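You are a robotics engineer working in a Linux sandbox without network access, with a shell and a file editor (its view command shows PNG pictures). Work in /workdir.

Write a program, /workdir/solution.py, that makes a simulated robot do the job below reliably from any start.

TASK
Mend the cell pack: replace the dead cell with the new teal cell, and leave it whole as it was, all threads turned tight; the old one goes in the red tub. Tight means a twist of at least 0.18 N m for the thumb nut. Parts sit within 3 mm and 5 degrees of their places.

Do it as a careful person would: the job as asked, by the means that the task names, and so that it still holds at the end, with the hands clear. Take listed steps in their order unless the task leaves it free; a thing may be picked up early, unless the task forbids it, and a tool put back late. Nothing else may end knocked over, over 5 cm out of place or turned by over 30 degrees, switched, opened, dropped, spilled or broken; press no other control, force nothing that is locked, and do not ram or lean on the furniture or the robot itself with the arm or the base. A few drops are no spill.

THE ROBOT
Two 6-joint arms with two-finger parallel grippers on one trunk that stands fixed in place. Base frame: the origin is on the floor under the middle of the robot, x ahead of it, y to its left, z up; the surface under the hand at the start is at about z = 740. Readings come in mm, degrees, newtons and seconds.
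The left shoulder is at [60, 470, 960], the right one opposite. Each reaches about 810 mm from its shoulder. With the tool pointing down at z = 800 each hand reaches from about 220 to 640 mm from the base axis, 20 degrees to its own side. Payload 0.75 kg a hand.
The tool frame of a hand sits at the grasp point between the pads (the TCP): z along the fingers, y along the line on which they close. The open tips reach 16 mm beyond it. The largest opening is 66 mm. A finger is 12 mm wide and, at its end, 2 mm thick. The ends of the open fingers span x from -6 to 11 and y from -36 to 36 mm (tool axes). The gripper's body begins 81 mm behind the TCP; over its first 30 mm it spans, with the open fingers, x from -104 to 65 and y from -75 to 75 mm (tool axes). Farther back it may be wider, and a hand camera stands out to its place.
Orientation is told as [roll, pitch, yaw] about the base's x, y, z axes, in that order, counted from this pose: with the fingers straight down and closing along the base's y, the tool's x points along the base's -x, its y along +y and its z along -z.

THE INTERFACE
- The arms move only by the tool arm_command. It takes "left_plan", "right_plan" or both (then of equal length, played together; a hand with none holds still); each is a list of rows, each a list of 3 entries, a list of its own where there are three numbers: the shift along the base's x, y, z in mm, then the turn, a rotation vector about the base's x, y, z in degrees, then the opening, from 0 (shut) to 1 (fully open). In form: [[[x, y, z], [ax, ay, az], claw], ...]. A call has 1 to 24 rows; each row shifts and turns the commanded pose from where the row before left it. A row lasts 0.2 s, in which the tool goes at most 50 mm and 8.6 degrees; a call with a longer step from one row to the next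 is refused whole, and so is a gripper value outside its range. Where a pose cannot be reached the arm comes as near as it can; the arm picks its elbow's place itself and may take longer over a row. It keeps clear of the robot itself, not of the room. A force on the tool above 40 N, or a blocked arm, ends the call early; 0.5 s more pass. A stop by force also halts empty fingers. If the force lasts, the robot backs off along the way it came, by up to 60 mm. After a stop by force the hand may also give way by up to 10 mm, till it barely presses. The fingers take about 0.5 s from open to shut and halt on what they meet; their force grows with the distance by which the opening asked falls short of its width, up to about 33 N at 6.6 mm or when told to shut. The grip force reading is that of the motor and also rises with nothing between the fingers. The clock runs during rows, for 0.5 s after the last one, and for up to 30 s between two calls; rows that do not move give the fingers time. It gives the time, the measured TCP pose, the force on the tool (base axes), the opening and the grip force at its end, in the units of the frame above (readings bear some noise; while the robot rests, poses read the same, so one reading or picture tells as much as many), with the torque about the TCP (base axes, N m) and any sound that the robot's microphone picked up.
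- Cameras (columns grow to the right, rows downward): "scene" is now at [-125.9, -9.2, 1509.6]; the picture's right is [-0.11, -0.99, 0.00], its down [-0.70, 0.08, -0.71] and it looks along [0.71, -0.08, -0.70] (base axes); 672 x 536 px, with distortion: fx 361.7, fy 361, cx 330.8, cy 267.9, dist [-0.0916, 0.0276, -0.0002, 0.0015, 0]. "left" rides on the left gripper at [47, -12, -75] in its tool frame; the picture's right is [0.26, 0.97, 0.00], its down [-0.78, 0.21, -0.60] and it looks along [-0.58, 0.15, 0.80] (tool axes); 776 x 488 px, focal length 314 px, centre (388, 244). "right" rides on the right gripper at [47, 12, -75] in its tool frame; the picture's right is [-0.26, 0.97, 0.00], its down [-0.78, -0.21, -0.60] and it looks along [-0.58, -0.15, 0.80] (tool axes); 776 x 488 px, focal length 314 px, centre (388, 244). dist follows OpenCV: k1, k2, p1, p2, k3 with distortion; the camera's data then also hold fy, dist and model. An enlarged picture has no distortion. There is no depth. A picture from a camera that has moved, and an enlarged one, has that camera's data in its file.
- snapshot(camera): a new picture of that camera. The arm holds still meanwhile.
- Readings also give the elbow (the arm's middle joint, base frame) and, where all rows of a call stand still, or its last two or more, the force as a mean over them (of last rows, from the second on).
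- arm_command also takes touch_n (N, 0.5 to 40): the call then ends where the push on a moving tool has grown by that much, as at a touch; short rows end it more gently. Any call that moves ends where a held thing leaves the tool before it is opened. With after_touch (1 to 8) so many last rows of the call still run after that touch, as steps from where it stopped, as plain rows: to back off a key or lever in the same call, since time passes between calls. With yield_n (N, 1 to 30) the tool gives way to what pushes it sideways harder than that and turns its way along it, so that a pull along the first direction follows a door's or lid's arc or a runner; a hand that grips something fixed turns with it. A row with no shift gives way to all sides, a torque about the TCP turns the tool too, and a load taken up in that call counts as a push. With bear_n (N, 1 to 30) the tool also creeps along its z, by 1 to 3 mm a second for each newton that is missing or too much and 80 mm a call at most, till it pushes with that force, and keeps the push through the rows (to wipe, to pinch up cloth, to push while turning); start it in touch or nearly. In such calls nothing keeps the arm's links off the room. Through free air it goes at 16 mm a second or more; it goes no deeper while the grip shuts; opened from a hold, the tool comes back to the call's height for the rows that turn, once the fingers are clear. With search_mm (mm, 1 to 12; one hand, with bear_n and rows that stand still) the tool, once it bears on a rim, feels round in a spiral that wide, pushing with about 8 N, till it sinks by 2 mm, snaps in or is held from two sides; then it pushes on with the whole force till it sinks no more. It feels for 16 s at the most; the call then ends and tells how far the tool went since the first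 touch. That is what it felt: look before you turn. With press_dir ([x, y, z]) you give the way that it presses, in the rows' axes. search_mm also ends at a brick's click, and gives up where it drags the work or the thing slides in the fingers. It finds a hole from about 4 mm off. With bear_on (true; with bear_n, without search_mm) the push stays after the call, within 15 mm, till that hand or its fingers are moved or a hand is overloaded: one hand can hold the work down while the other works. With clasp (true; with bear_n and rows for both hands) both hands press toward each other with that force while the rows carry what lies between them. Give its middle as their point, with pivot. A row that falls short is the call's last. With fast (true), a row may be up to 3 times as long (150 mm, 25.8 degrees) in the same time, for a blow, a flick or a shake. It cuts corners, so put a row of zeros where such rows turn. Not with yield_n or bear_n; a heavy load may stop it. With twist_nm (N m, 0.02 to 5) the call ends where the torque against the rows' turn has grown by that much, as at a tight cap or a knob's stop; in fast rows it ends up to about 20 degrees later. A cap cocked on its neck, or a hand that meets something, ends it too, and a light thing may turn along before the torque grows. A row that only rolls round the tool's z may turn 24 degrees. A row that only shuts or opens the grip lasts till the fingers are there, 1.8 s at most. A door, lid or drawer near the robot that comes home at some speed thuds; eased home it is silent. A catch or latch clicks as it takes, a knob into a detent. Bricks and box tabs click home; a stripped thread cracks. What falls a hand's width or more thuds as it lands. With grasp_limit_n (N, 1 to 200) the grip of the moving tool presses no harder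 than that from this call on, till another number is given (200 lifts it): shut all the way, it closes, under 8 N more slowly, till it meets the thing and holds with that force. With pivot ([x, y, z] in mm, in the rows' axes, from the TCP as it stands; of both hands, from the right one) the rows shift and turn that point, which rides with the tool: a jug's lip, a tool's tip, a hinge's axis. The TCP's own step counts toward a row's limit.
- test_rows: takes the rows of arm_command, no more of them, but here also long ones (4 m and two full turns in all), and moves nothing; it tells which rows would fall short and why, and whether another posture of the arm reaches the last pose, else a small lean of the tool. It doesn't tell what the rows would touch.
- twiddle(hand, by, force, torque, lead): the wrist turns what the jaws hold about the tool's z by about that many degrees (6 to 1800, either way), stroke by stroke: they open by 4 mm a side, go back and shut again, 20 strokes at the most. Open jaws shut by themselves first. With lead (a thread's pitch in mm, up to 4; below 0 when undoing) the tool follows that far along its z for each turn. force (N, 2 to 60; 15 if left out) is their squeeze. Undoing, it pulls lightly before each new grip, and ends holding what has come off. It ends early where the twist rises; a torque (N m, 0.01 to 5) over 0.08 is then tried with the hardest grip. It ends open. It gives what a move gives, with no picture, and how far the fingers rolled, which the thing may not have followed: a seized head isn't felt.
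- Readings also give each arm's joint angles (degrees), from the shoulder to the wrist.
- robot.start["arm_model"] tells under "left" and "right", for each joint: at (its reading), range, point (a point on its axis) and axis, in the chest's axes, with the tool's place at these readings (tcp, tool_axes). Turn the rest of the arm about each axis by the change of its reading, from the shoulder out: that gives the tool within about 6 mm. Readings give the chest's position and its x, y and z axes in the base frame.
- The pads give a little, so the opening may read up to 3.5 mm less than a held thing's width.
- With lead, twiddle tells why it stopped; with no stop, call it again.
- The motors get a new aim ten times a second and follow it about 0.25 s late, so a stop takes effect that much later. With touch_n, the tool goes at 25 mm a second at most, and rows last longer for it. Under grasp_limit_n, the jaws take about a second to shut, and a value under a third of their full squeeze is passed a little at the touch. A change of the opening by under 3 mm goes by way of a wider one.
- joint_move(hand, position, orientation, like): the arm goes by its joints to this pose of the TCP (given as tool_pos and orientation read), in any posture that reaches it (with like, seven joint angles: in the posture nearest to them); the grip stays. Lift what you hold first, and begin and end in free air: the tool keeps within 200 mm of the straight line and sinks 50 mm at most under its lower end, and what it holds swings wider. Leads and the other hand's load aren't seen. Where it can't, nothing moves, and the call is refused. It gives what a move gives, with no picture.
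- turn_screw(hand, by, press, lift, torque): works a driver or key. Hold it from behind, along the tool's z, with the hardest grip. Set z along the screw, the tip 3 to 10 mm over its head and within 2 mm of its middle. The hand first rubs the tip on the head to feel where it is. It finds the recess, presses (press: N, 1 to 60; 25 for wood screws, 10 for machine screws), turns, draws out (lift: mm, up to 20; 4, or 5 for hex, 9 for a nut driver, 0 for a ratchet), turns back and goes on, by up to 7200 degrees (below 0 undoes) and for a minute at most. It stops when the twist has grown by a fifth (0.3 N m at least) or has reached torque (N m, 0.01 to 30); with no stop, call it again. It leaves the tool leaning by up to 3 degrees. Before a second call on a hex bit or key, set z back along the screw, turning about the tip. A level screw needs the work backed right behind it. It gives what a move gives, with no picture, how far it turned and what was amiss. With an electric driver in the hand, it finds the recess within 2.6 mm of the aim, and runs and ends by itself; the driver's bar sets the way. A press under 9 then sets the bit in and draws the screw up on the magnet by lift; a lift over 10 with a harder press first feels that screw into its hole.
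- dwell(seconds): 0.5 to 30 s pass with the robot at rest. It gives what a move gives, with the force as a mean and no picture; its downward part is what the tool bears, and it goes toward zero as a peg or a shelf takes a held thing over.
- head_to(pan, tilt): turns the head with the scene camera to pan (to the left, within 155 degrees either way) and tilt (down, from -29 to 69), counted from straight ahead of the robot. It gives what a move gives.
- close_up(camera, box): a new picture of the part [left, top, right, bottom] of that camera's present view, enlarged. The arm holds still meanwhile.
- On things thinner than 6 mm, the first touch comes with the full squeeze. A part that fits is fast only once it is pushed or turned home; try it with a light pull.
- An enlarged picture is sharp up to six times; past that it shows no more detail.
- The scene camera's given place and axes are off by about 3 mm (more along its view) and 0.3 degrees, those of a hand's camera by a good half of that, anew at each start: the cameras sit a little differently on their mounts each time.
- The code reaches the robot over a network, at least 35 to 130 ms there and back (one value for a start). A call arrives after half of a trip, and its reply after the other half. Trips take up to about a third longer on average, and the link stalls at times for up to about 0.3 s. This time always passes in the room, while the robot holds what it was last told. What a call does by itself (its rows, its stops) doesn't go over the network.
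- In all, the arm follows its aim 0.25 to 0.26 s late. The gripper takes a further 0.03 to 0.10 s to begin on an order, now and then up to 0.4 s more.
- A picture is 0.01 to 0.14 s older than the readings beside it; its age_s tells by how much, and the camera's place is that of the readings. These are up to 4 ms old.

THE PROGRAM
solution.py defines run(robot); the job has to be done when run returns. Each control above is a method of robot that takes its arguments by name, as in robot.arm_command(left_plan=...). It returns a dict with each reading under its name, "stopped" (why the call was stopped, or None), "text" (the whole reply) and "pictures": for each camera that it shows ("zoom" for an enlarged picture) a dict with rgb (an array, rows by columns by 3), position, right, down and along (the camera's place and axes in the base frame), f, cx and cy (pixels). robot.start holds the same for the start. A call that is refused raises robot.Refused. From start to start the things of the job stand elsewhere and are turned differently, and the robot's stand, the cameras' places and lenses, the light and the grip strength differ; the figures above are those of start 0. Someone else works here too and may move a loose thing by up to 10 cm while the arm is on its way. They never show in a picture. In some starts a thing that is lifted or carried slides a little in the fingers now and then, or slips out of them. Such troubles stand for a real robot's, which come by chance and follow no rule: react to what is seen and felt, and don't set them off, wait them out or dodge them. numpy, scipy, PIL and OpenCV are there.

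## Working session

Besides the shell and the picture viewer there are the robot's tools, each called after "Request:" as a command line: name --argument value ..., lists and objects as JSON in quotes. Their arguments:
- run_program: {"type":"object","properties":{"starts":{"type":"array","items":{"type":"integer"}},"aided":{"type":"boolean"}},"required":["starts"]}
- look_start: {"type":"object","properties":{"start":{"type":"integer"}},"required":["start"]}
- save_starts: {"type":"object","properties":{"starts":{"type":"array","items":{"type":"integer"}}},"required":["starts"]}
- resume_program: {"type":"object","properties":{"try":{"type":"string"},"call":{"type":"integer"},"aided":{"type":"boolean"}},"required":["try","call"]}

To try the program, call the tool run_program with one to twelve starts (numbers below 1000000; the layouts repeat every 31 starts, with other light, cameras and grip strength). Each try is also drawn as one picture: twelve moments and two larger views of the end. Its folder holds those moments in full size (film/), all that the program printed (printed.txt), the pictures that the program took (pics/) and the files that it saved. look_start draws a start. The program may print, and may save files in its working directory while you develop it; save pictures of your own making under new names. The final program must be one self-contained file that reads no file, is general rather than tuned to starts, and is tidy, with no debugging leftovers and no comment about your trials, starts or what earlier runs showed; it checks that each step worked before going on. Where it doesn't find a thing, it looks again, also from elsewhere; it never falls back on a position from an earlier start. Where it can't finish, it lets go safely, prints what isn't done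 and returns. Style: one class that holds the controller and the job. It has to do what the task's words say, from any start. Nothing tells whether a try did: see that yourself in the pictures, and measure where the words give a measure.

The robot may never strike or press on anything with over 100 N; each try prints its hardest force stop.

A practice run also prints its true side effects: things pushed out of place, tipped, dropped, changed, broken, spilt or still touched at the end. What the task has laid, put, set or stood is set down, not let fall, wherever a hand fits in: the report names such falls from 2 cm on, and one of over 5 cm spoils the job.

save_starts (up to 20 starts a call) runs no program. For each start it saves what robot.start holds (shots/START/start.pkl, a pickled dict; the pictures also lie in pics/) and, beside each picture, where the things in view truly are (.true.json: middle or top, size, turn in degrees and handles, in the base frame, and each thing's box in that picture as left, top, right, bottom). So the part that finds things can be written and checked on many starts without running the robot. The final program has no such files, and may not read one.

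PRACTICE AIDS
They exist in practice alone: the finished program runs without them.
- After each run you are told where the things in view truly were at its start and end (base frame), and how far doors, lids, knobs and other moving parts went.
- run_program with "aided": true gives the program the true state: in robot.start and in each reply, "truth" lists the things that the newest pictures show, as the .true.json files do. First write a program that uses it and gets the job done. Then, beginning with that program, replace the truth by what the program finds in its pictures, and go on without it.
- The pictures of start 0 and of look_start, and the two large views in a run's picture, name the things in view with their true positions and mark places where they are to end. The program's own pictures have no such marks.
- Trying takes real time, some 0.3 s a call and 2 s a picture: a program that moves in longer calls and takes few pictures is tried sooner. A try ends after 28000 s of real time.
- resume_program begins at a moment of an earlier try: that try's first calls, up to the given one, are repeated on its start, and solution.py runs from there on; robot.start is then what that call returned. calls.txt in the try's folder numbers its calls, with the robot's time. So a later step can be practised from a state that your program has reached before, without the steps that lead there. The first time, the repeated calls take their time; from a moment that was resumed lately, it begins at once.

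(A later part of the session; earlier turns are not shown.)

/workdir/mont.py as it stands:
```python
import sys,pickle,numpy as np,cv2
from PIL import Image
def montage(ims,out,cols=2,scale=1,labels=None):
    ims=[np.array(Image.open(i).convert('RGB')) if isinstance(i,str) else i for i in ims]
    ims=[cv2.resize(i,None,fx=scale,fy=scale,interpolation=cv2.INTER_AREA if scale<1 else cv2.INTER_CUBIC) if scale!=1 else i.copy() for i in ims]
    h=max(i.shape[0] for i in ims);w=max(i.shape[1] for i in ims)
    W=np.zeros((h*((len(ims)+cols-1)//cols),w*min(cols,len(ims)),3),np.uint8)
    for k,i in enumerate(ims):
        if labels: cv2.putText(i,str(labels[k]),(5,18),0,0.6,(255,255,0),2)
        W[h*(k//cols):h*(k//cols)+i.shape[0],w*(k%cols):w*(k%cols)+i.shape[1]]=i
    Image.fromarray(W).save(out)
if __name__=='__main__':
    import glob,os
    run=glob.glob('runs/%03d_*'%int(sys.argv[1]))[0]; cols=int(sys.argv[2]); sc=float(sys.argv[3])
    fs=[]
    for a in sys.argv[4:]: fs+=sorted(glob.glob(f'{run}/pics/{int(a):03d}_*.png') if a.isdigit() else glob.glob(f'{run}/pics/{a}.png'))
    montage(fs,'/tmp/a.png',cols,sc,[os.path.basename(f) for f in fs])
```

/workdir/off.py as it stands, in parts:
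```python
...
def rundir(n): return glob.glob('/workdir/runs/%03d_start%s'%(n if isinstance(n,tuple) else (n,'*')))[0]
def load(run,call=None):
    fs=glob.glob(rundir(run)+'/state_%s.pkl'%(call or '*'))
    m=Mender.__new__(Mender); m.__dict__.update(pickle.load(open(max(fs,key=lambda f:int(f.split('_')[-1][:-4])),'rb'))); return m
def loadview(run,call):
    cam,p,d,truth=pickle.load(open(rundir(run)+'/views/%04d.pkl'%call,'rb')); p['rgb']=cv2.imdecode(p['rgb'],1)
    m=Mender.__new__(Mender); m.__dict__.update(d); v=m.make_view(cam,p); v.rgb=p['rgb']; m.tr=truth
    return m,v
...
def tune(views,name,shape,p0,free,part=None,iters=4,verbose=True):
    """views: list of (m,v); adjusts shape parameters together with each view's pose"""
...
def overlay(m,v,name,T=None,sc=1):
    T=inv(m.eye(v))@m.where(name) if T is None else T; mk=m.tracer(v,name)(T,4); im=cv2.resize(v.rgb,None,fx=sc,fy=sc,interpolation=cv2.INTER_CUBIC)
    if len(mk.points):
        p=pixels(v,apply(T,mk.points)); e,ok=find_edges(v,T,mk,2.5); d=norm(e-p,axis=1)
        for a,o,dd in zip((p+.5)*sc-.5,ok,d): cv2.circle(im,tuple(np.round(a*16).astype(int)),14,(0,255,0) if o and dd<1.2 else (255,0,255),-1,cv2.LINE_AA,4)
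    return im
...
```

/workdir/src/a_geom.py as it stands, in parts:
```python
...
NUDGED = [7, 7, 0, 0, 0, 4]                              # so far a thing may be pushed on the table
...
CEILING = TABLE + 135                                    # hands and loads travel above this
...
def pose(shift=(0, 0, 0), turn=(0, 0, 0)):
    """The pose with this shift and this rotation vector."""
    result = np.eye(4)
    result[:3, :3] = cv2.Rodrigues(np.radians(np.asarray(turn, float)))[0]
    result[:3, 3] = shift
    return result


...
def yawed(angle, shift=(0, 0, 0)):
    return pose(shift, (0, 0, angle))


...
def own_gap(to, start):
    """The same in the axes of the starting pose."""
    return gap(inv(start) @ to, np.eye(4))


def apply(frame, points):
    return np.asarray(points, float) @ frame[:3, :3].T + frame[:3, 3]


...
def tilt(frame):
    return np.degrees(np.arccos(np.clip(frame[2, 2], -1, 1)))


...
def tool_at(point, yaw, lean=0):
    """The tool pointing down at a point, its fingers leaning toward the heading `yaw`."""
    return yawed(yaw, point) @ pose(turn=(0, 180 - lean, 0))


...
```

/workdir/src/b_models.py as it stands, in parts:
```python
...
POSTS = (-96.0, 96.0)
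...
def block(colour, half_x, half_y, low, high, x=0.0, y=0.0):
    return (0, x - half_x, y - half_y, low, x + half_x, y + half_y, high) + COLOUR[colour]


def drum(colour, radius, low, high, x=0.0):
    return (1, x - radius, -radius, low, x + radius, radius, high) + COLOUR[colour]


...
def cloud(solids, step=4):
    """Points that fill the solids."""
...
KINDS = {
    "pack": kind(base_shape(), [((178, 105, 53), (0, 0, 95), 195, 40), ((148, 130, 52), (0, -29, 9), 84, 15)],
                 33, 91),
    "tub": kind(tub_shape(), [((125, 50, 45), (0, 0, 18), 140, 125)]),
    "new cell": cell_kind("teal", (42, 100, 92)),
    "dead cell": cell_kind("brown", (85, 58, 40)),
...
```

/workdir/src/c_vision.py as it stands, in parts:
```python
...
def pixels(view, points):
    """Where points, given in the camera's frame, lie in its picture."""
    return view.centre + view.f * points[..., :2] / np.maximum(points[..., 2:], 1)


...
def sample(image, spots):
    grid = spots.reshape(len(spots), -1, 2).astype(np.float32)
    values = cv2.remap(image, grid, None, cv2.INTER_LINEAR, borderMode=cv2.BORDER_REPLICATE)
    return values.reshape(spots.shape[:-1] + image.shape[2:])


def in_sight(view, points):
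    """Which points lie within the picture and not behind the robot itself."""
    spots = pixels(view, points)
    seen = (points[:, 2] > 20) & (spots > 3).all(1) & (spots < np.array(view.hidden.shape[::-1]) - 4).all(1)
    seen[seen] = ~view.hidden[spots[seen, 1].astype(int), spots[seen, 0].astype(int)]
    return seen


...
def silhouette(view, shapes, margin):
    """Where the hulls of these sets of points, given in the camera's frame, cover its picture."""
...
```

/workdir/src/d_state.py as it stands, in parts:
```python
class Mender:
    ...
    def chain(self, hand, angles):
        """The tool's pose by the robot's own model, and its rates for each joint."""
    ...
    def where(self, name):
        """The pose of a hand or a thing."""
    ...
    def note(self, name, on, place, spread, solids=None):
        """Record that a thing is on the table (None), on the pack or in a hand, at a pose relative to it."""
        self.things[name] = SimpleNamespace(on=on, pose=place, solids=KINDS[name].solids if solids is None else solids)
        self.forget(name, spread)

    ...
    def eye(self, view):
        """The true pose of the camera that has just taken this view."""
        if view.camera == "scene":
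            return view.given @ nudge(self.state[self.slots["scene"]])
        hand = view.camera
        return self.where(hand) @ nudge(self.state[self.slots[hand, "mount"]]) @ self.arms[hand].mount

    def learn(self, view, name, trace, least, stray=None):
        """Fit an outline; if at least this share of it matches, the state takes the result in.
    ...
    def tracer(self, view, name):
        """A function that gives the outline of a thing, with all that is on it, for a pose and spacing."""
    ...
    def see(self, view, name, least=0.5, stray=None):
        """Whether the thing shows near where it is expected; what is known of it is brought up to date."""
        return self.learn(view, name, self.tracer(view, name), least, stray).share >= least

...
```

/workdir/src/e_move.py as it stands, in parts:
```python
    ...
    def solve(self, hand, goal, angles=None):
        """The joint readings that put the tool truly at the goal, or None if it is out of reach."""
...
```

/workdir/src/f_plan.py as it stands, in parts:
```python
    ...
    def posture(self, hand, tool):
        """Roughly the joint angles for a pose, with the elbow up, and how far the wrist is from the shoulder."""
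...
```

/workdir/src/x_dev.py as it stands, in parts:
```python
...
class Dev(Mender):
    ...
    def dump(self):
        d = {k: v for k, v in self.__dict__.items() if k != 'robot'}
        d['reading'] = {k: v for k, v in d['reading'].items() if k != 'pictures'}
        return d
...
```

```bash
cd /workdir && cp -r src src_035 && cat > t36.py <<'E'
from off import *
import re
ims=[];L=[];D=[]
for d in sorted(glob.glob('runs/03[012]_*'))+sorted(glob.glob('runs/02[5-9]_*')):
    r=int(d[5:8]); s=int(d.split('start')[1]); txt=open(d+'/log.txt').read(); out=[]
    if 'MARK 9' not in txt or 'MARK 8' not in txt: continue
    seg=txt.split('MARK 8')[1].split('MARK')[0]; f=[int(x) for x in re.findall(r'fit (\d+) scene tub',seg)]
    if len(f)<3: continue
    D.append((r,s,f))
print(D)
for r,s,f in D[:12]:
    for c in (f[0],f[-1]):
        m,v=loadview((r,s),c)
        im=v.rgb[100:440,130:540]; ims.append(im); L.append('%d %d %d'%(r,s,c))
montage(ims,'/tmp/a.png',6,.7,L)
pickle.dump(D,open('tubviews.pk','wb'))
E
python3 t36.py
```

```text
[(30, 1, [214, 216, 227]), (30, 15, [214, 216, 229]), (30, 16, [165, 167, 179]), (30, 18, [211, 213, 225]), (30, 23, [170, 172, 183]), (30, 25, [195, 197, 208]), (30, 26, [196, 198, 209]), (30, 28, [196, 199, 210]), (30, 30, [189, 191, 204]), (30, 6, [205, 207, 219]), (31, 100, [212, 214, 226]), (31, 101, [210, 212, 223]), (31, 102, [200, 202, 214]), (31, 103, [199, 201, 212]), (31, 104, [202, 204, 217]), (31, 105, [188, 190, 201]), (31, 106, [201, 203, 215]), (31, 107, [214, 216, 228]), (31, 115, [205, 207, 218]), (31, 120, [216, 218, 230]), (31, 93, [216, 218, 230]), (31, 96, [201, 203, 214]), (32, 200, [280, 282, 293]), (32, 202, [164, 166, 178]), (32, 203, [221, 223, 234]), (32, 207, [246, 248, 260]), (32, 208, [212, 214, 225]), (32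, 209, [188, 191, 204]), (32, 210, [243, 245, 257])]
```

View /tmp/a.png

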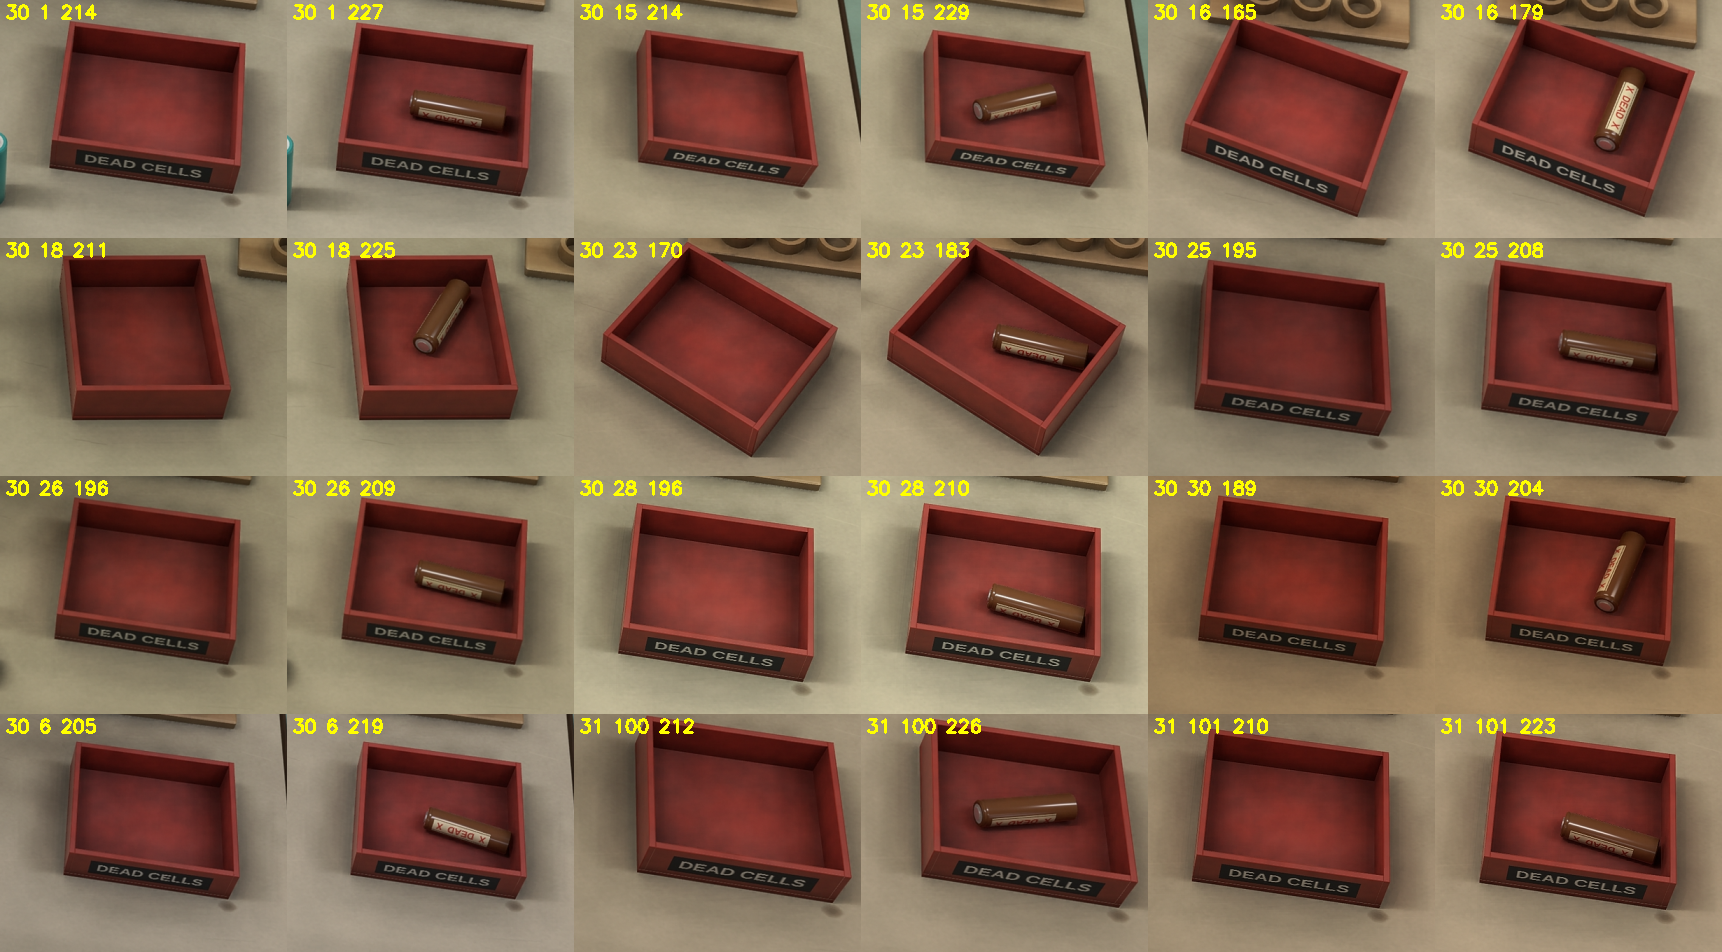

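```bash
cd /workdir && cat > t37.py <<'E'
from off import *
D=pickle.load(open('tubviews.pk','rb'))
def test(m,view,th):
    rim = apply(inv(m.eye(view)) @ m.where("tub"), cloud([block("red", 58, 48, 34, 34)], 300))
    inside = silhouette(view, [rim], 0) & ~view.hidden
    _, green, blue = np.moveaxis(np.log(view.smooth + 10), 2, 0)
    yellow = cv2.GaussianBlur(green - blue,(0,0),2)
    return round(100*np.mean(yellow[inside] > np.median(yellow[inside]) + th),1)
for r,s,f in D:
    out=[]
    for c in (f[0],f[-1]):
        m,v=loadview((r,s),c); m.see(v,'tub',stray=NUDGED)
        out.append([float(test(m,v,th)) for th in (.1,.15,.2)])
    print(s,out)
E
python3 t37.py
```

```text
1 [[0.7, 0.0, 0.0], [12.9, 9.0, 7.3]]
15 [[0.0, 0.0, 0.0], [10.2, 7.6, 5.9]]
16 [[0.0, 0.0, 0.0], [8.9, 6.4, 5.0]]
18 [[0.1, 0.0, 0.0], [10.3, 8.8, 7.5]]
23 [[0.0, 0.0, 0.0], [11.4, 7.7, 5.5]]
25 [[0.2, 0.0, 0.0], [11.7, 7.3, 5.7]]
26 [[4.3, 0.0, 0.0], [13.4, 7.3, 5.2]]
28 [[0.0, 0.0, 0.0], [11.7, 8.9, 6.7]]
30 [[1.3, 0.0, 0.0], [11.6, 7.8, 6.7]]
6 [[0.7, 0.0, 0.0], [11.4, 6.6, 5.1]]
100 [[0.0, 0.0, 0.0], [10.7, 7.8, 6.5]]
101 [[0.2, 0.0, 0.0], [11.3, 8.3, 5.8]]
102 [[0.2, 0.0, 0.0], [12.3, 7.6, 6.0]]
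103 [[0.3, 0.0, 0.0], [12.4, 8.4, 6.9]]
104 [[0.1, 0.0, 0.0], [11.2, 8.4, 7.1]]
105 [[1.8, 0.0, 0.0], [12.3, 8.6, 6.3]]
106 [[0.0, 0.0, 0.0], [10.4, 8.9, 7.9]]
107 [[0.4, 0.0, 0.0], [11.5, 8.5, 7.5]]
115 [[0.0, 0.0, 0.0], [10.4, 7.9, 6.5]]
120 [[0.0, 0.0, 0.0], [11.1, 7.3, 5.3]]
93 [[0.0, 0.0, 0.0], [10.1, 7.3, 5.5]]
96 [[0.6, 0.0, 0.0], [12.5, 9.2, 7.7]]
200 [[0.0, 0.0, 0.0], [12.0, 8.8, 7.2]]
202 [[0.0, 0.0, 0.0], [10.3, 9.0, 7.9]]
203 [[1.9, 0.0, 0.0], [12.6, 8.4, 5.8]]
207 [[0.0, 0.0, 0.0], [11.6, 8.2, 6.8]]
208 [[0.1, 0.0, 0.0], [12.6, 8.9, 7.1]]
209 [[0.0, 0.0, 0.0], [10.6, 7.6, 6.4]]
210 [[0.6, 0.0, 0.0], [12.4, 8.8, 7.2]]
```

```bash
cd /workdir && for d in runs/0[012]*_start* runs/03[01]_start*; do [ -f $d/log.txt ] && awk -v d=${d##*/} '/^MARK/{m=$0} /slipped/{print d, m, "|", p, "|", $0} {p=substr($0,1,110)}' $d/log.txt; done | cut -c1-260; echo; for d in runs/035_start*; do echo ${d##*/} $(grep -c "^HOLD" $d/log.txt) $(grep "^HOLD" $d/log.txt | grep -v "\[" | awk '{printf "%s ", $2}'); done; ls -d runs/02[0-9]_* runs/03[01]_* | wc -l; grep "^HOLD" runs/035_start208/log.txt | cut -c1-100
```

```text
027_start12 MARK 7 take off the board 150 t 345.2 |   ! 164 arm_command stopped in row 7 (left hand): the held thing left the tool; the commanded pose is now the  | the board has slipped from the fingers; trying again
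029_start15 MARK 7 take off the board 171 t 370.9 |   ! 184 arm_command stopped in row 7 (left hand): the held thing left the tool; the commanded pose is now the  | the board has slipped from the fingers; trying again
029_start6 MARK 7 take off the board 165 t 382.8 |   ! 173 arm_command stopped in row 11 (left hand): the held thing left the tool; the commanded pose is now the | the board has slipped from the fingers; trying again
031_start107 MARK 10 fit the board 261 t 547.2 |   ! 272 arm_command stopped in row 11 (left hand): the held thing left the tool; the commanded pose is now the | the board has slipped from the fingers; trying again

035_start100 32 6 18 19 26
035_start101 30
035_start102 30
035_start107 29 27
035_start15 30 2 6 8
035_start201 4 2
035_start202 12 5 10
035_start208 30 11 17 20 28
80
HOLD 0 200 [-0.63 -0.18 16.41] [-0.12  1.24] 27.1 33.3
HOLD 1 10 [-0.86 -0.13 16.4 ] [-0.21  0.96] 27.7 9.2
HOLD 2 200 [-2.53 -0.26 16.03] [-0.45  1.52] 27.3 32.7
HOLD 3 10 [-2.77 -0.22 16.49] [-0.44  1.31] 27.4 8.9
HOLD 4 200 [-5.25 -0.29 15.93] [-0.85  1.62] 27.3 33.2
HOLD 5 10 [-5.84 -0.26 16.5 ] [-1.02  1.39] 27.5 9.9
HOLD 6 200 [-6.27 -0.19 16.37] [-0.98  1.16] 27.3 33.0
HOLD 7 10 [-6.47 -0.11 16.24] [-0.85  0.72] 27.5 9.2
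HOLD 8 200 [-6.71 -0.07 16.14] [-0.84  0.54] 27.0 33.3
HOLD 9 10 [-8.84  0.03 17.48] [-0.36  0.01] 27.8 9.9
HOLD 10 200 [-1.06  0.23 16.04] [ 0.33 -0.81] 27.4 32.7
HOLD 11 10 [-1.89  0.1  16.23] [ 0.44 -0.15] 27.7 10.1
HOLD 11 10 the left arm was stopped in row 7 (left hand): the held thing left the tool; the commande
HOLD 12 200 [-0.28 -0.21 16.12] [0.05 1.25] 27.2 33.3
HOLD 13 10 [-1.89 -0.22 16.35] [0.08 1.23] 27.4 9.4
HOLD 14 200 [-3.57 -0.19 18.31] [0.34 0.9 ] 26.9 33.0
HOLD 15 10 [-4.18 -0.19 16.53] [0.71 1.11] 27.7 9.7
HOLD 16 200 [-5.43 -0.37 15.65] [0.42 1.93] 27.0 33.0
HOLD 17 10 the left arm was stopped in row 8 (left hand): the held thing left the tool; the commande
HOLD 18 200 [-0.35 -0.02 16.12] [0.24 0.45] 27.1 32.9
HOLD 19 10 [-0.59 -0.06 16.12] [0.3 0.4] 27.5 9.3
HOLD 20 200 the board has slipped from the fingers
HOLD 21 10 [-1.01  0.02 16.12] [0.19 0.25] 27.8 9.8
HOLD 22 200 [-1.3  -0.05 16.17] [0.28 0.46] 27.2 33.3
HOLD 23 10 [-1.88 -0.05 16.22] [0.34 0.46] 27.6 9.0
HOLD 24 200 [-2.18 -0.08 16.17] [0.02 0.47] 27.2 33.3
HOLD 25 10 [-2.59 -0.11 16.29] [-0.35  0.55] 27.8 9.4
HOLD 26 200 [-3.03 -0.14 16.18] [-0.15  0.69] 27.3 32.7
HOLD 27 10 [-3.3  -0.25 16.29] [0.15 1.21] 28.0 9.0
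HOLD 28 200 the board has slipped from the fingers
```

```bash
cd /workdir && cat t33.py; for r in 27 28 29 30 31; do python3 t33.py $r; done 2>&1 | cut -c1-200 | head -70; for d in runs/035_start*; do grep "^HOLD" $d/log.txt | grep "\[" | sed 's/[][]/ /g' | awk -v d=${d##*/} 'BEGIN{printf "%s ", d} {printf "%.1f ", $6} END{print ""}'; done
```

```text
import glob,re,numpy as np,sys
for d in sorted(sum([glob.glob('runs/%03d_*'%int(a)) for a in sys.argv[1:]],[])):
    out=[];mk=''
    for l in open(d+'/log.txt'):
        if l.startswith('MARK'): mk=l.split()[1]
        g=re.match(r'\s+fit (\d+) (left|right) (\D+) (\d+) (\S+)\s+(WIDE)?\s*\[(.*)\]',l)
        if g and g.group(3) not in('pack','tub','left','right'):
            x=np.array(g.group(7).split(),float)
            if np.linalg.norm(x[:3])>2.7 or np.linalg.norm(x[3:])>4: out.append('%s:%s %s %s'%(mk,g.group(1),g.group(3)[:7],' '.join('%.0f'%a for a in x)))
    print(d[5:],'; '.join(out))
027_start0 3:42 new cel 1 1 2 -0 0 0
027_start10 
027_start11 5:134 second  3 -0 2 0 1 0; 9:223 new cel 0 -3 -1 -2 -1 -0
027_start12 4:76 first n -0 0 -3 -0 2 0; 6:144 cover -0 -0 -4 -1 0 0
027_start13 
027_start14 3:38 new cel 1 2 -2 0 -0 0
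027_start3 11:272 cover -0 0 -3 -0 0 0
027_start4 
027_start6 
027_start7 3:38 new cel -0 2 -2 0 -0 0; 8:204 dead ce -3 0 1 0 2 -0
027_start8 3:38 new cel 0 2 -2 0 -0 0; 5:145 second  -0 0 5 -0 -0 0; 9:251 new cel 0 2 -1 2 -0 0
027_start9 
028_start1 
028_start17 3:32 new cel 1 2 1 0 0 -0
028_start24 3:49 new cel 1 -0 -9 -1 0 0
029_start15 
029_start16 5:106 second  -0 -0 5 0 -0 0
029_start17 
029_start18 
029_start19 3:35 new cel -3 -2 -1 -0 0 0
029_start2 3:42 new cel -6 2 6 0 0 -0
029_start20 
029_start21 
029_start22 
029_start23 
029_start24 
029_start6 
030_start1 
030_start15 3:56 new cel -1 -1 -12 -1 0 -0; 10:264 board 1 -0 -3 -1 1 -0
030_start16 
030_start18 3:51 new cel -1 -2 -2 -0 0 0
030_start22 3:39 new cel -4 -5 4 -0 -0 -0; 3:49 new cel -2 2 3 0 -0 0
030_start23 
030_start25 15:425 second  -0 0 -3 -0 -0 0
030_start26 14:385 second  -0 -8 1 0 0 0; 14:385 second  0 8 1 -0 -0 0; 14:387 second  -0 -9 1 0 0 -0; 14:387 second  0 9 1 -0 -0 -0; 14:387 second  0 9 1 -0 -0 -0
030_start27 
030_start28 
030_start30 3:26 new cel 3 -1 -1 -0 0 0
030_start6 8:210 dead ce -3 -0 0 -0 3 0; 10:262 board -0 3 -0 1 0 -0
031_start100 12:331 first n 3 0 -1 0 -0 0; 12:331 first n -3 -0 -1 0 0 0; 12:333 first n 4 -0 -1 0 -0 0; 12:333 first n -4 0 -1 -0 0 0; 12:333 first n -4 0 -1 -0 0 0
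031_start101 3:46 new cel -0 -2 -3 -0 -0 0
031_start102 10:259 board 0 -5 -0 1 -0 0
031_start103 
031_start104 
031_start105 
031_start106 11:286 cover 19 -15 0 0 -0 0
031_start107 7:196 board -0 -0 -3 -0 1 0; 10:282 board 5 -0 0 0 0 -0; 10:292 board 5 -0 0 0 0 0; 10:292 board 5 -0 0 0 0 0; 10:295 board -2 2 -4 0 -0 -0; 10:297 board -2 -0 3 0 -0 -0
031_start115 3:26 new cel -4 -4 4 -0 -0 -0; 3:53 new cel -2 -1 -2 -0 0 -0
031_start120 10:261 board -21 -7 -0 0 -0 -0
031_start93 3:49 new cel -1 -2 -2 -0 -0 0; 4:111 first n 0 -0 -3 -0 2 0; 10:272 board -0 3 -0 1 0 -0; 14:410 second  -2 0 2 -1 0 0
031_start96 
035_start100 16.4 16.3 16.3 16.2 16.3 16.4 16.5 16.5 16.4 17.5 15.9 15.9 16.1 15.8 15.9 16.2 16.2 16.1 16.1 16.2 16.2 16.3 16.1 15.9 16.2 16.2 16.3 16.2 
035_start101 15.9 15.9 15.9 16.0 16.1 16.4 16.6 16.9 17.0 17.2 15.8 16.2 15.8 15.8 15.3 15.7 15.2 16.1 16.1 16.3 15.7 15.7 15.6 15.8 16.1 16.2 16.6 16.6 16.5 16.9 
035_start102 16.6 16.8 17.0 17.4 17.4 17.9 18.1 18.2 18.2 18.5 16.5 17.2 17.0 17.1 17.2 17.3 17.4 17.6 17.7 17.8 16.5 16.8 16.7 16.9 16.9 17.1 17.2 17.2 17.4 17.5 
035_start107 16.4 16.3 16.5 16.6 16.8 17.2 17.3 17.2 17.1 17.3 16.4 16.5 16.4 16.5 16.4 16.7 16.7 16.8 17.4 17.6 16.6 16.8 17.1 17.4 17.6 17.7 17.6 17.9 
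035_start15 16.1 16.1 16.7 16.2 16.4 16.1 18.1 16.0 16.2 16.4 16.4 16.7 16.5 16.0 16.4 16.2 16.3 16.4 16.4 16.1 16.0 16.3 16.3 16.5 16.7 16.3 16.8 
035_start201 16.5 16.4 15.8 
035_start202 16.1 16.2 16.1 16.3 16.1 16.4 16.4 16.0 15.9 16.1 
035_start208 16.4 16.4 16.0 16.5 15.9 16.5 16.4 16.2 16.1 17.5 16.0 16.2 16.1 16.4 18.3 16.5 15.7 16.1 16.1 16.1 16.2 16.2 16.2 16.3 16.2 16.3 
```

```bash
cd /workdir && cat > t38.py <<'E'
from off import *
import os
ims=[];L=[]
EX=[(35,201,(203,206)),(35,202,(272,275)),(35,107,(410,)),(35,208,(434,)),(32,208,(262,265)),(32,201,(201,204)),(32,210,(324,326))]
for r,s,cs in EX:
    fs=[int(f[:4]) for f in sorted(os.listdir(rundir((r,s))+'/views'))]
    print(r,s,[f for f in fs if f>cs[0]-10])
    for c in fs:
        if c<cs[0]-6: continue
        m,v=loadview((r,s),c)
        t=[t for t in m.tr or [] if t['name']=='charge board']
        if not t: continue
        a=apply(inv(m.eye(v)),t[0]['centre'])
        if not in_sight(v,a[None])[0]: continue
        if v.camera=='scene' and c!=cs[-1]: continue
        if v.camera!='scene' and a[2]>330: continue
        p=pixels(v,a).astype(int); k=int(v.f*150/a[2]); im=np.pad(v.rgb,((k,k),(k,k),(0,0)))[p[1]:p[1]+2*k,p[0]:p[0]+2*k]
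        ims.append(cv2.resize(im,(300,300),interpolation=cv2.INTER_CUBIC)); L.append('%d %d %d %s %.0f'%(r,s,c,v.camera[0],t[0].get('tilt') or 0))
montage(ims[:24],'/tmp/a.png',6,1,L)
print(t)
E
python3 t38.py
```

```text
35 201 [195, 203, 206, 209, 212, 215, 217, 219, 221, 225, 227, 229, 231]
35 202 [266, 272, 275, 278, 281, 284, 286, 288, 290, 294, 296, 298, 300]
35 107 [403, 410, 413, 416, 419, 422, 424, 426, 428, 432, 434, 436, 438]
35 208 [434, 437, 440, 443, 446, 448, 450, 452, 456, 458, 460, 462]
32 208 [253, 256, 262, 265, 268, 271, 274, 276, 278, 280, 285, 287, 289, 291]
32 201 [197, 201, 204, 207, 210, 212, 214, 216, 218, 223, 225, 227, 229]
32 210 [316, 324, 325, 328, 330, 334, 335, 337, 339, 343, 344, 346, 348, 352, 353, 355, 357, 361, 362, 364, 366]
[{'name': 'charge board', 'centre': [414.0, 247.0, 747.0], 'size': [208.0, 29.0, 10.0], 'yaw': -48.0, 'tilt': 20, 'foot_top_z': [738.0, 757.0]}]
```

View /tmp/a.png

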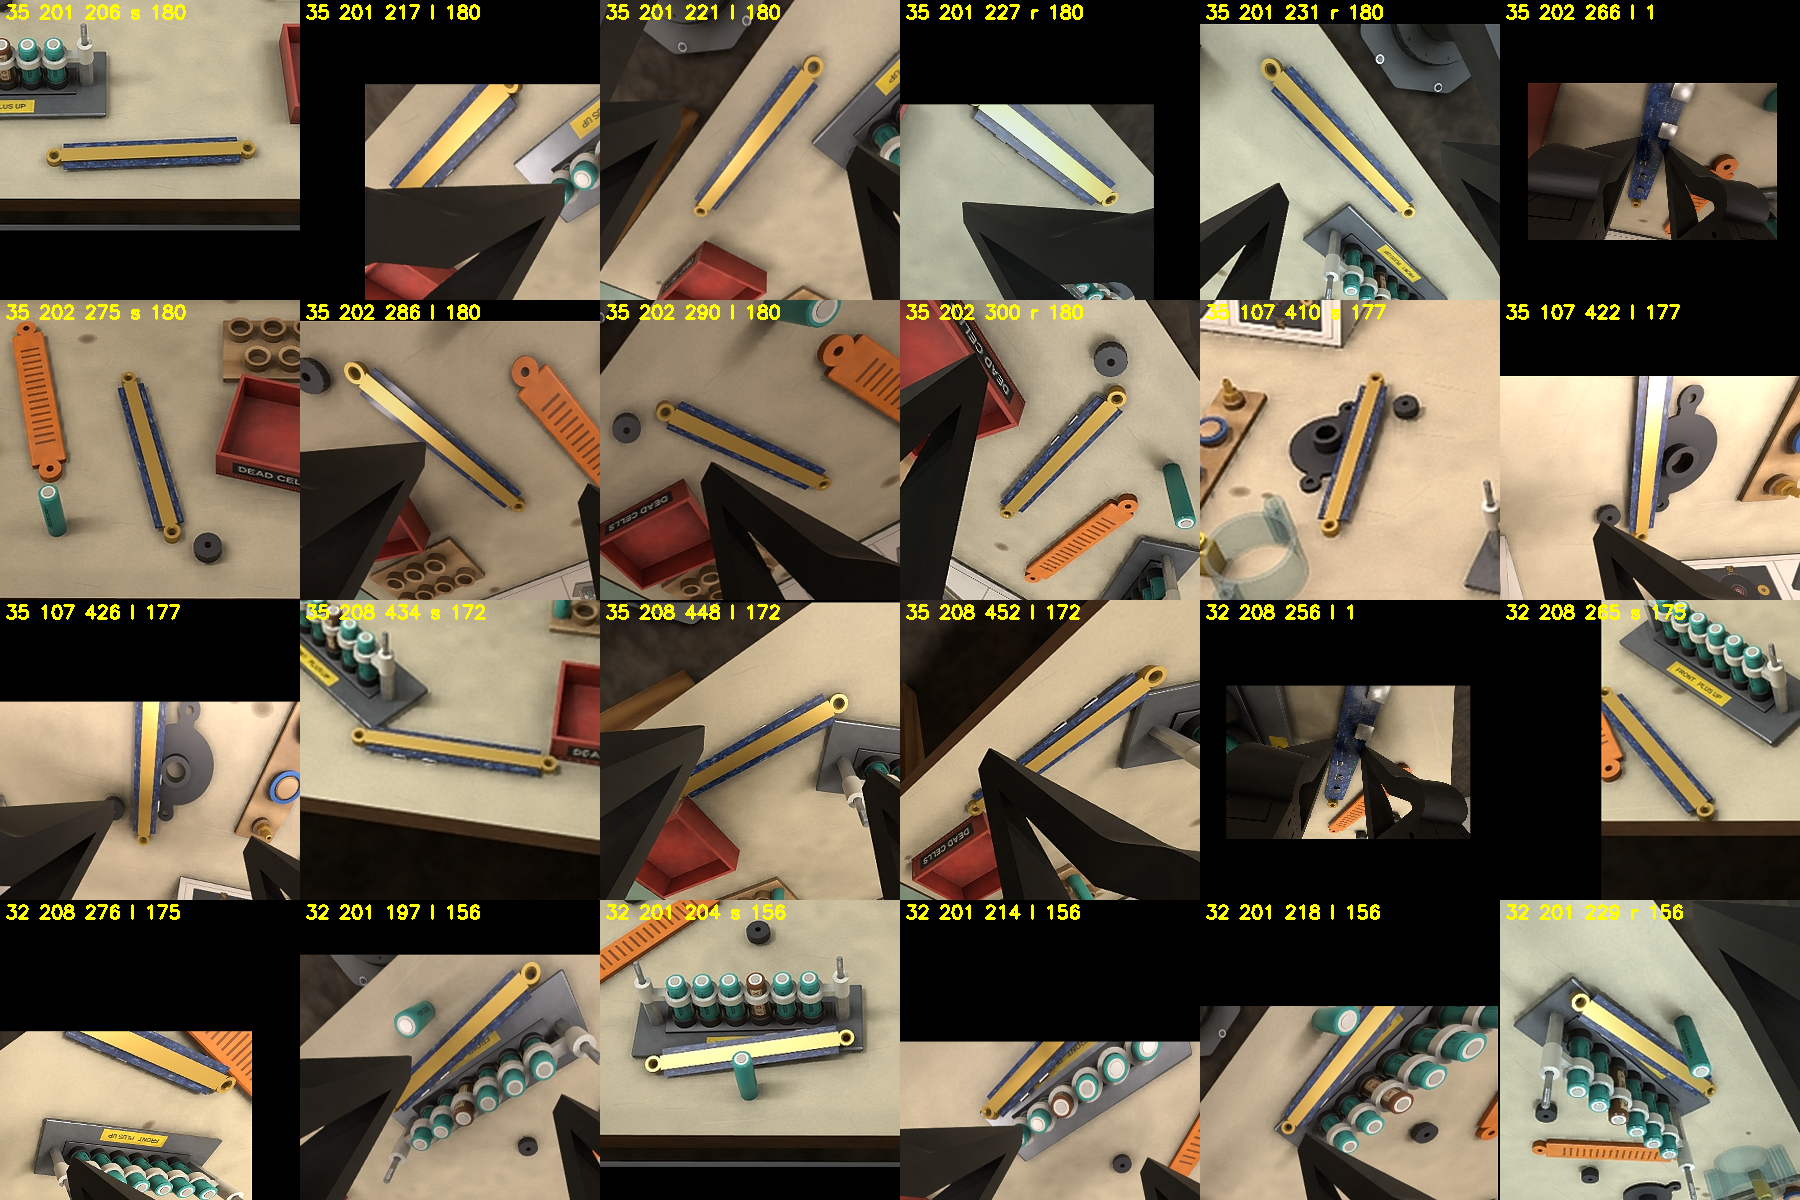

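```bash
cd /workdir && cat > t39.py <<'E'
from off import *
E=[]
for d in sorted(glob.glob('runs/03[01]_*')):
    r=int(d[5:8]); s=int(d.split('start')[1]); m=load((r,s)); h=m.main
    tw=-90*np.sign(m.arms[h].shoulder[1]); o=[]
    for k in (90,-90):
        T=tool_at((430,-57*tw/90,CEILING+150),tw,45)@yawed(k); q,st=m.posture(h,T); q2=m.solve(h,T,q)
        o.append((q.round(),None if q2 is None else own_gap(T,m.chain(h,q2)[0]).round(1)))
    print(s,h,o[0][1],o[1][1])
print(o,st,m.arms[h].limits)
E
python3 t39.py; cat > t40.py <<'E'
from off import *
def shape(p):
    return np.array([drum("brass", 7.9, 0, 10, x) for x in POSTS]
                    + [drum("vague", 3.8, -0.05, 10.05, x) for x in POSTS]
                    + [block("blue", p['L'], p['W'], p['lo'], 4.3), block("brass", 90, p['w'], p['z'], p['lo'])]
                    + [block("steel", 6.3, 7, 4.3, 9.8, x, -8) for x in (22, 52)])
p0=dict(L=87,W=14,lo=2.9,w=7,z=0.1)
KINDS['board'].solids=shape(p0)
V=[];ims=[]
for r,s,c in ((35,201,206),(35,201,221),(35,202,275),(35,202,286),(35,202,290),(35,208,448),(35,208,452),(35,107,426),(32,201,197)):
    m,v=loadview((r,s),c); t=[t for t in m.tr if t['name']=='charge board'][0]
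    m.note('board',None,yawed(t['yaw'],t['centre'])@pose(turn=(180,0,0))@pose((0,0,-5)),[5,5,4,4,4,4]); res=m.learn(v,'board',m.tracer(v,'board'),.3)
    print(s,c,'%.2f'%res.share,apply(m.where('board'),(0,0,5))-t['centre'],tilt(m.where('board')),t['tilt']); V.append((m,v)); ims.append(overlay(m,v,'board'))
    P=pixels(v,apply(inv(m.eye(v))@m.where('board'),np.linspace((-80,0,0),(80,0,0),5))); b=v.smooth*190/np.percentile(v.smooth,98,axis=(0,1)); print(sample(b,P).round().astype(int).tolist())
tune(V,'board',shape,p0,list(p0))
montage(ims,'/tmp/a.png',3,.8)
E
python3 t40.py
```

```text
1 left [-1.50 -1.50  0.10  0.20 -0.10 -3.00] [ 1.50  1.50  0.00 -0.20  0.10 -3.00]
15 left [-3.20 -4.20  3.80  1.70  0.20  6.80] [ 3.20  4.20  3.80 -1.70 -0.20  6.80]
16 left [-3.20 -2.90  3.60  1.30 -0.40  1.80] [ 3.20  2.90  3.60 -1.30  0.40  1.80]
18 left [  7.00   2.90 -13.30  -5.10  -1.60  -6.10] [ -7.00  -2.90 -13.30   5.10   1.60  -6.10]
22 left [ 7.60  2.80 -8.10 -2.90  0.10 -1.80] [-7.50 -2.70 -8.10  3.10 -0.20 -1.70]
23 left [-2.90 -2.00  1.70  0.60 -0.20  1.40] [ 2.90  2.00  1.70 -0.60  0.20  1.40]
25 left [ 1.10  1.00 -3.00 -0.90 -0.30 -0.40] [-1.10 -1.00 -3.00  0.90  0.30 -0.40]
26 left [-2.00 -2.10 -1.20  0.40 -0.80 -2.40] [ 2.00  2.10 -1.20 -0.40  0.80 -2.40]
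27 left [ 3.10  4.90 -2.10 -2.00  0.70  1.30] [-3.10 -5.00 -2.10  1.70 -0.80  1.30]
28 left [ 3.40  2.10 -1.90 -1.10  1.20 -2.70] [-3.40 -2.10 -1.90  1.10 -1.20 -2.70]
30 left [ 0.60 -1.50  3.20  0.80  1.10  4.80] [-0.60  1.50  3.20 -0.80 -1.10  4.80]
6 left [-7.10 -5.20  6.20  2.60 -0.10  0.90] [ 7.10  5.20  6.20 -2.60  0.10  0.90]
100 left [-1.30  1.70  2.30 -0.10  0.40 -1.30] [ 1.30 -1.70  2.30  0.10 -0.40 -1.30]
101 left [-1.60 -1.10  0.40  0.00  0.00 -2.60] [ 1.60  1.10  0.40 -0.00 -0.00 -2.60]
102 left [-0.70  4.50 -1.30 -1.40  0.30 -0.20] [ 0.70 -4.50 -1.30  1.40 -0.30 -0.20]
103 left [ 1.30  0.10 -3.40 -1.50 -0.60  1.50] [-1.30 -0.10 -3.40  1.50  0.60  1.50]
104 left [ 1.00  1.70 -4.50 -1.70 -0.90 -3.70] [-1.00 -1.70 -4.50  1.70  0.90 -3.70]
105 left [-2.60 -1.90  3.80  1.30  0.00  2.00] [ 2.60  1.90  3.80 -1.30 -0.00  2.00]
106 left [ 1.80  3.70 -0.60 -1.00  0.50  4.00] [-1.80 -3.70 -0.60  1.00 -0.50  4.00]
107 left [ 0.20  1.60  1.50 -0.30  1.00  0.60] [-0.20 -1.60  1.50  0.30 -1.00  0.60]
115 left [ 5.90  2.60 -7.00 -2.90 -0.10 -1.90] [-5.90 -2.60 -7.10  2.90  0.10 -1.90]
120 left [ 2.30  4.30 -2.20 -1.90  0.60  1.30] [-2.30 -4.30 -2.20  1.90 -0.60  1.30]
93 left [ 2.70  1.40 -6.30 -1.90 -1.10 -3.90] [-2.70 -1.40 -6.30  1.90  1.10 -3.90]
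96 left [ 4.80  2.50 -2.40 -1.60  1.00  0.00] [-4.80 -2.60 -2.40  1.60 -1.00  0.00]
[(array([  36.00,   21.00,   79.00,   42.00,   58.00, -160.00]), array([ 4.80,  2.50, -2.40, -1.60,  1.00,  0.00])), (array([ 36.00,  21.00,  79.00,  42.00,  58.00,  20.00]), array([-4.80, -2.60, -2.40,  1.60, -1.00,  0.00]))] 503.290796540614 [[-175.00  175.00]
 [-104.00   70.00]
 [   2.00  178.00]
 [-175.00  175.00]
 [-105.00  126.00]
 [-175.00  175.00]]
201 206 0.79 [-1.57 -0.46 -0.80] 177.0224506631972 180
[[170, 144, 76], [168, 142, 74], [166, 140, 73], [164, 139, 72], [163, 138, 71]]
201 221 0.94 [-3.27 -0.11  0.65] 179.57962623812054 180
[[186, 156, 87], [198, 167, 94], [222, 196, 119], [222, 195, 118], [200, 168, 95]]
202 275 0.95 [-0.81  1.18 -0.20] 179.16854894858525 180
[[155, 128, 63], [157, 130, 65], [158, 132, 66], [162, 135, 68], [163, 137, 69]]
202 286 0.81 [-1.28  0.68  0.02] 178.68112475501027 180
[[140, 120, 59], [148, 130, 66], [193, 174, 95], [245, 245, 159], [247, 259, 179]]
202 290 0.97 [-1.85 -0.00  0.18] 179.7556450188967 180
[[155, 131, 64], [155, 130, 63], [158, 134, 66], [163, 139, 69], [169, 147, 74]]
208 448 0.92 [-0.45 -2.34  1.39] 177.70421984446392 172
[[93, 78, 41], [95, 80, 40], [108, 91, 47], [141, 123, 67], [201, 184, 111]]
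208 452 0.80 [ 0.49 -2.89 -0.55] 177.19354899973945 172
[[16, 12, 9], [15, 14, 13], [168, 145, 82], [181, 157, 90], [193, 170, 99]]
107 426 0.80 [ 2.94 -1.32  1.01] 178.26502452361845 177
[[192, 217, 176], [192, 216, 162], [185, 163, 93], [127, 107, 56], [126, 107, 55]]
201 197 0.73 [-1.67 -2.78  1.37] 176.3828229268957 156
[[204, 180, 101], [179, 153, 83], [146, 123, 63], [151, 127, 66], [45, 43, 38]]
share 0.80 302; share 0.96 338; share 0.97 399; share 0.87 318; share 0.96 303; share 0.90 288; share 0.80 196; share 0.80 338; share 0.94 282; {'L': (np.float64(86.67), 0.16), 'W': (np.float64(13.89), 0.05), 'lo': (np.float64(1.47), 0.22), 'w': (np.float64(7.08), 0.04), 'z': (np.float64(-0.81), 0.22)}
```

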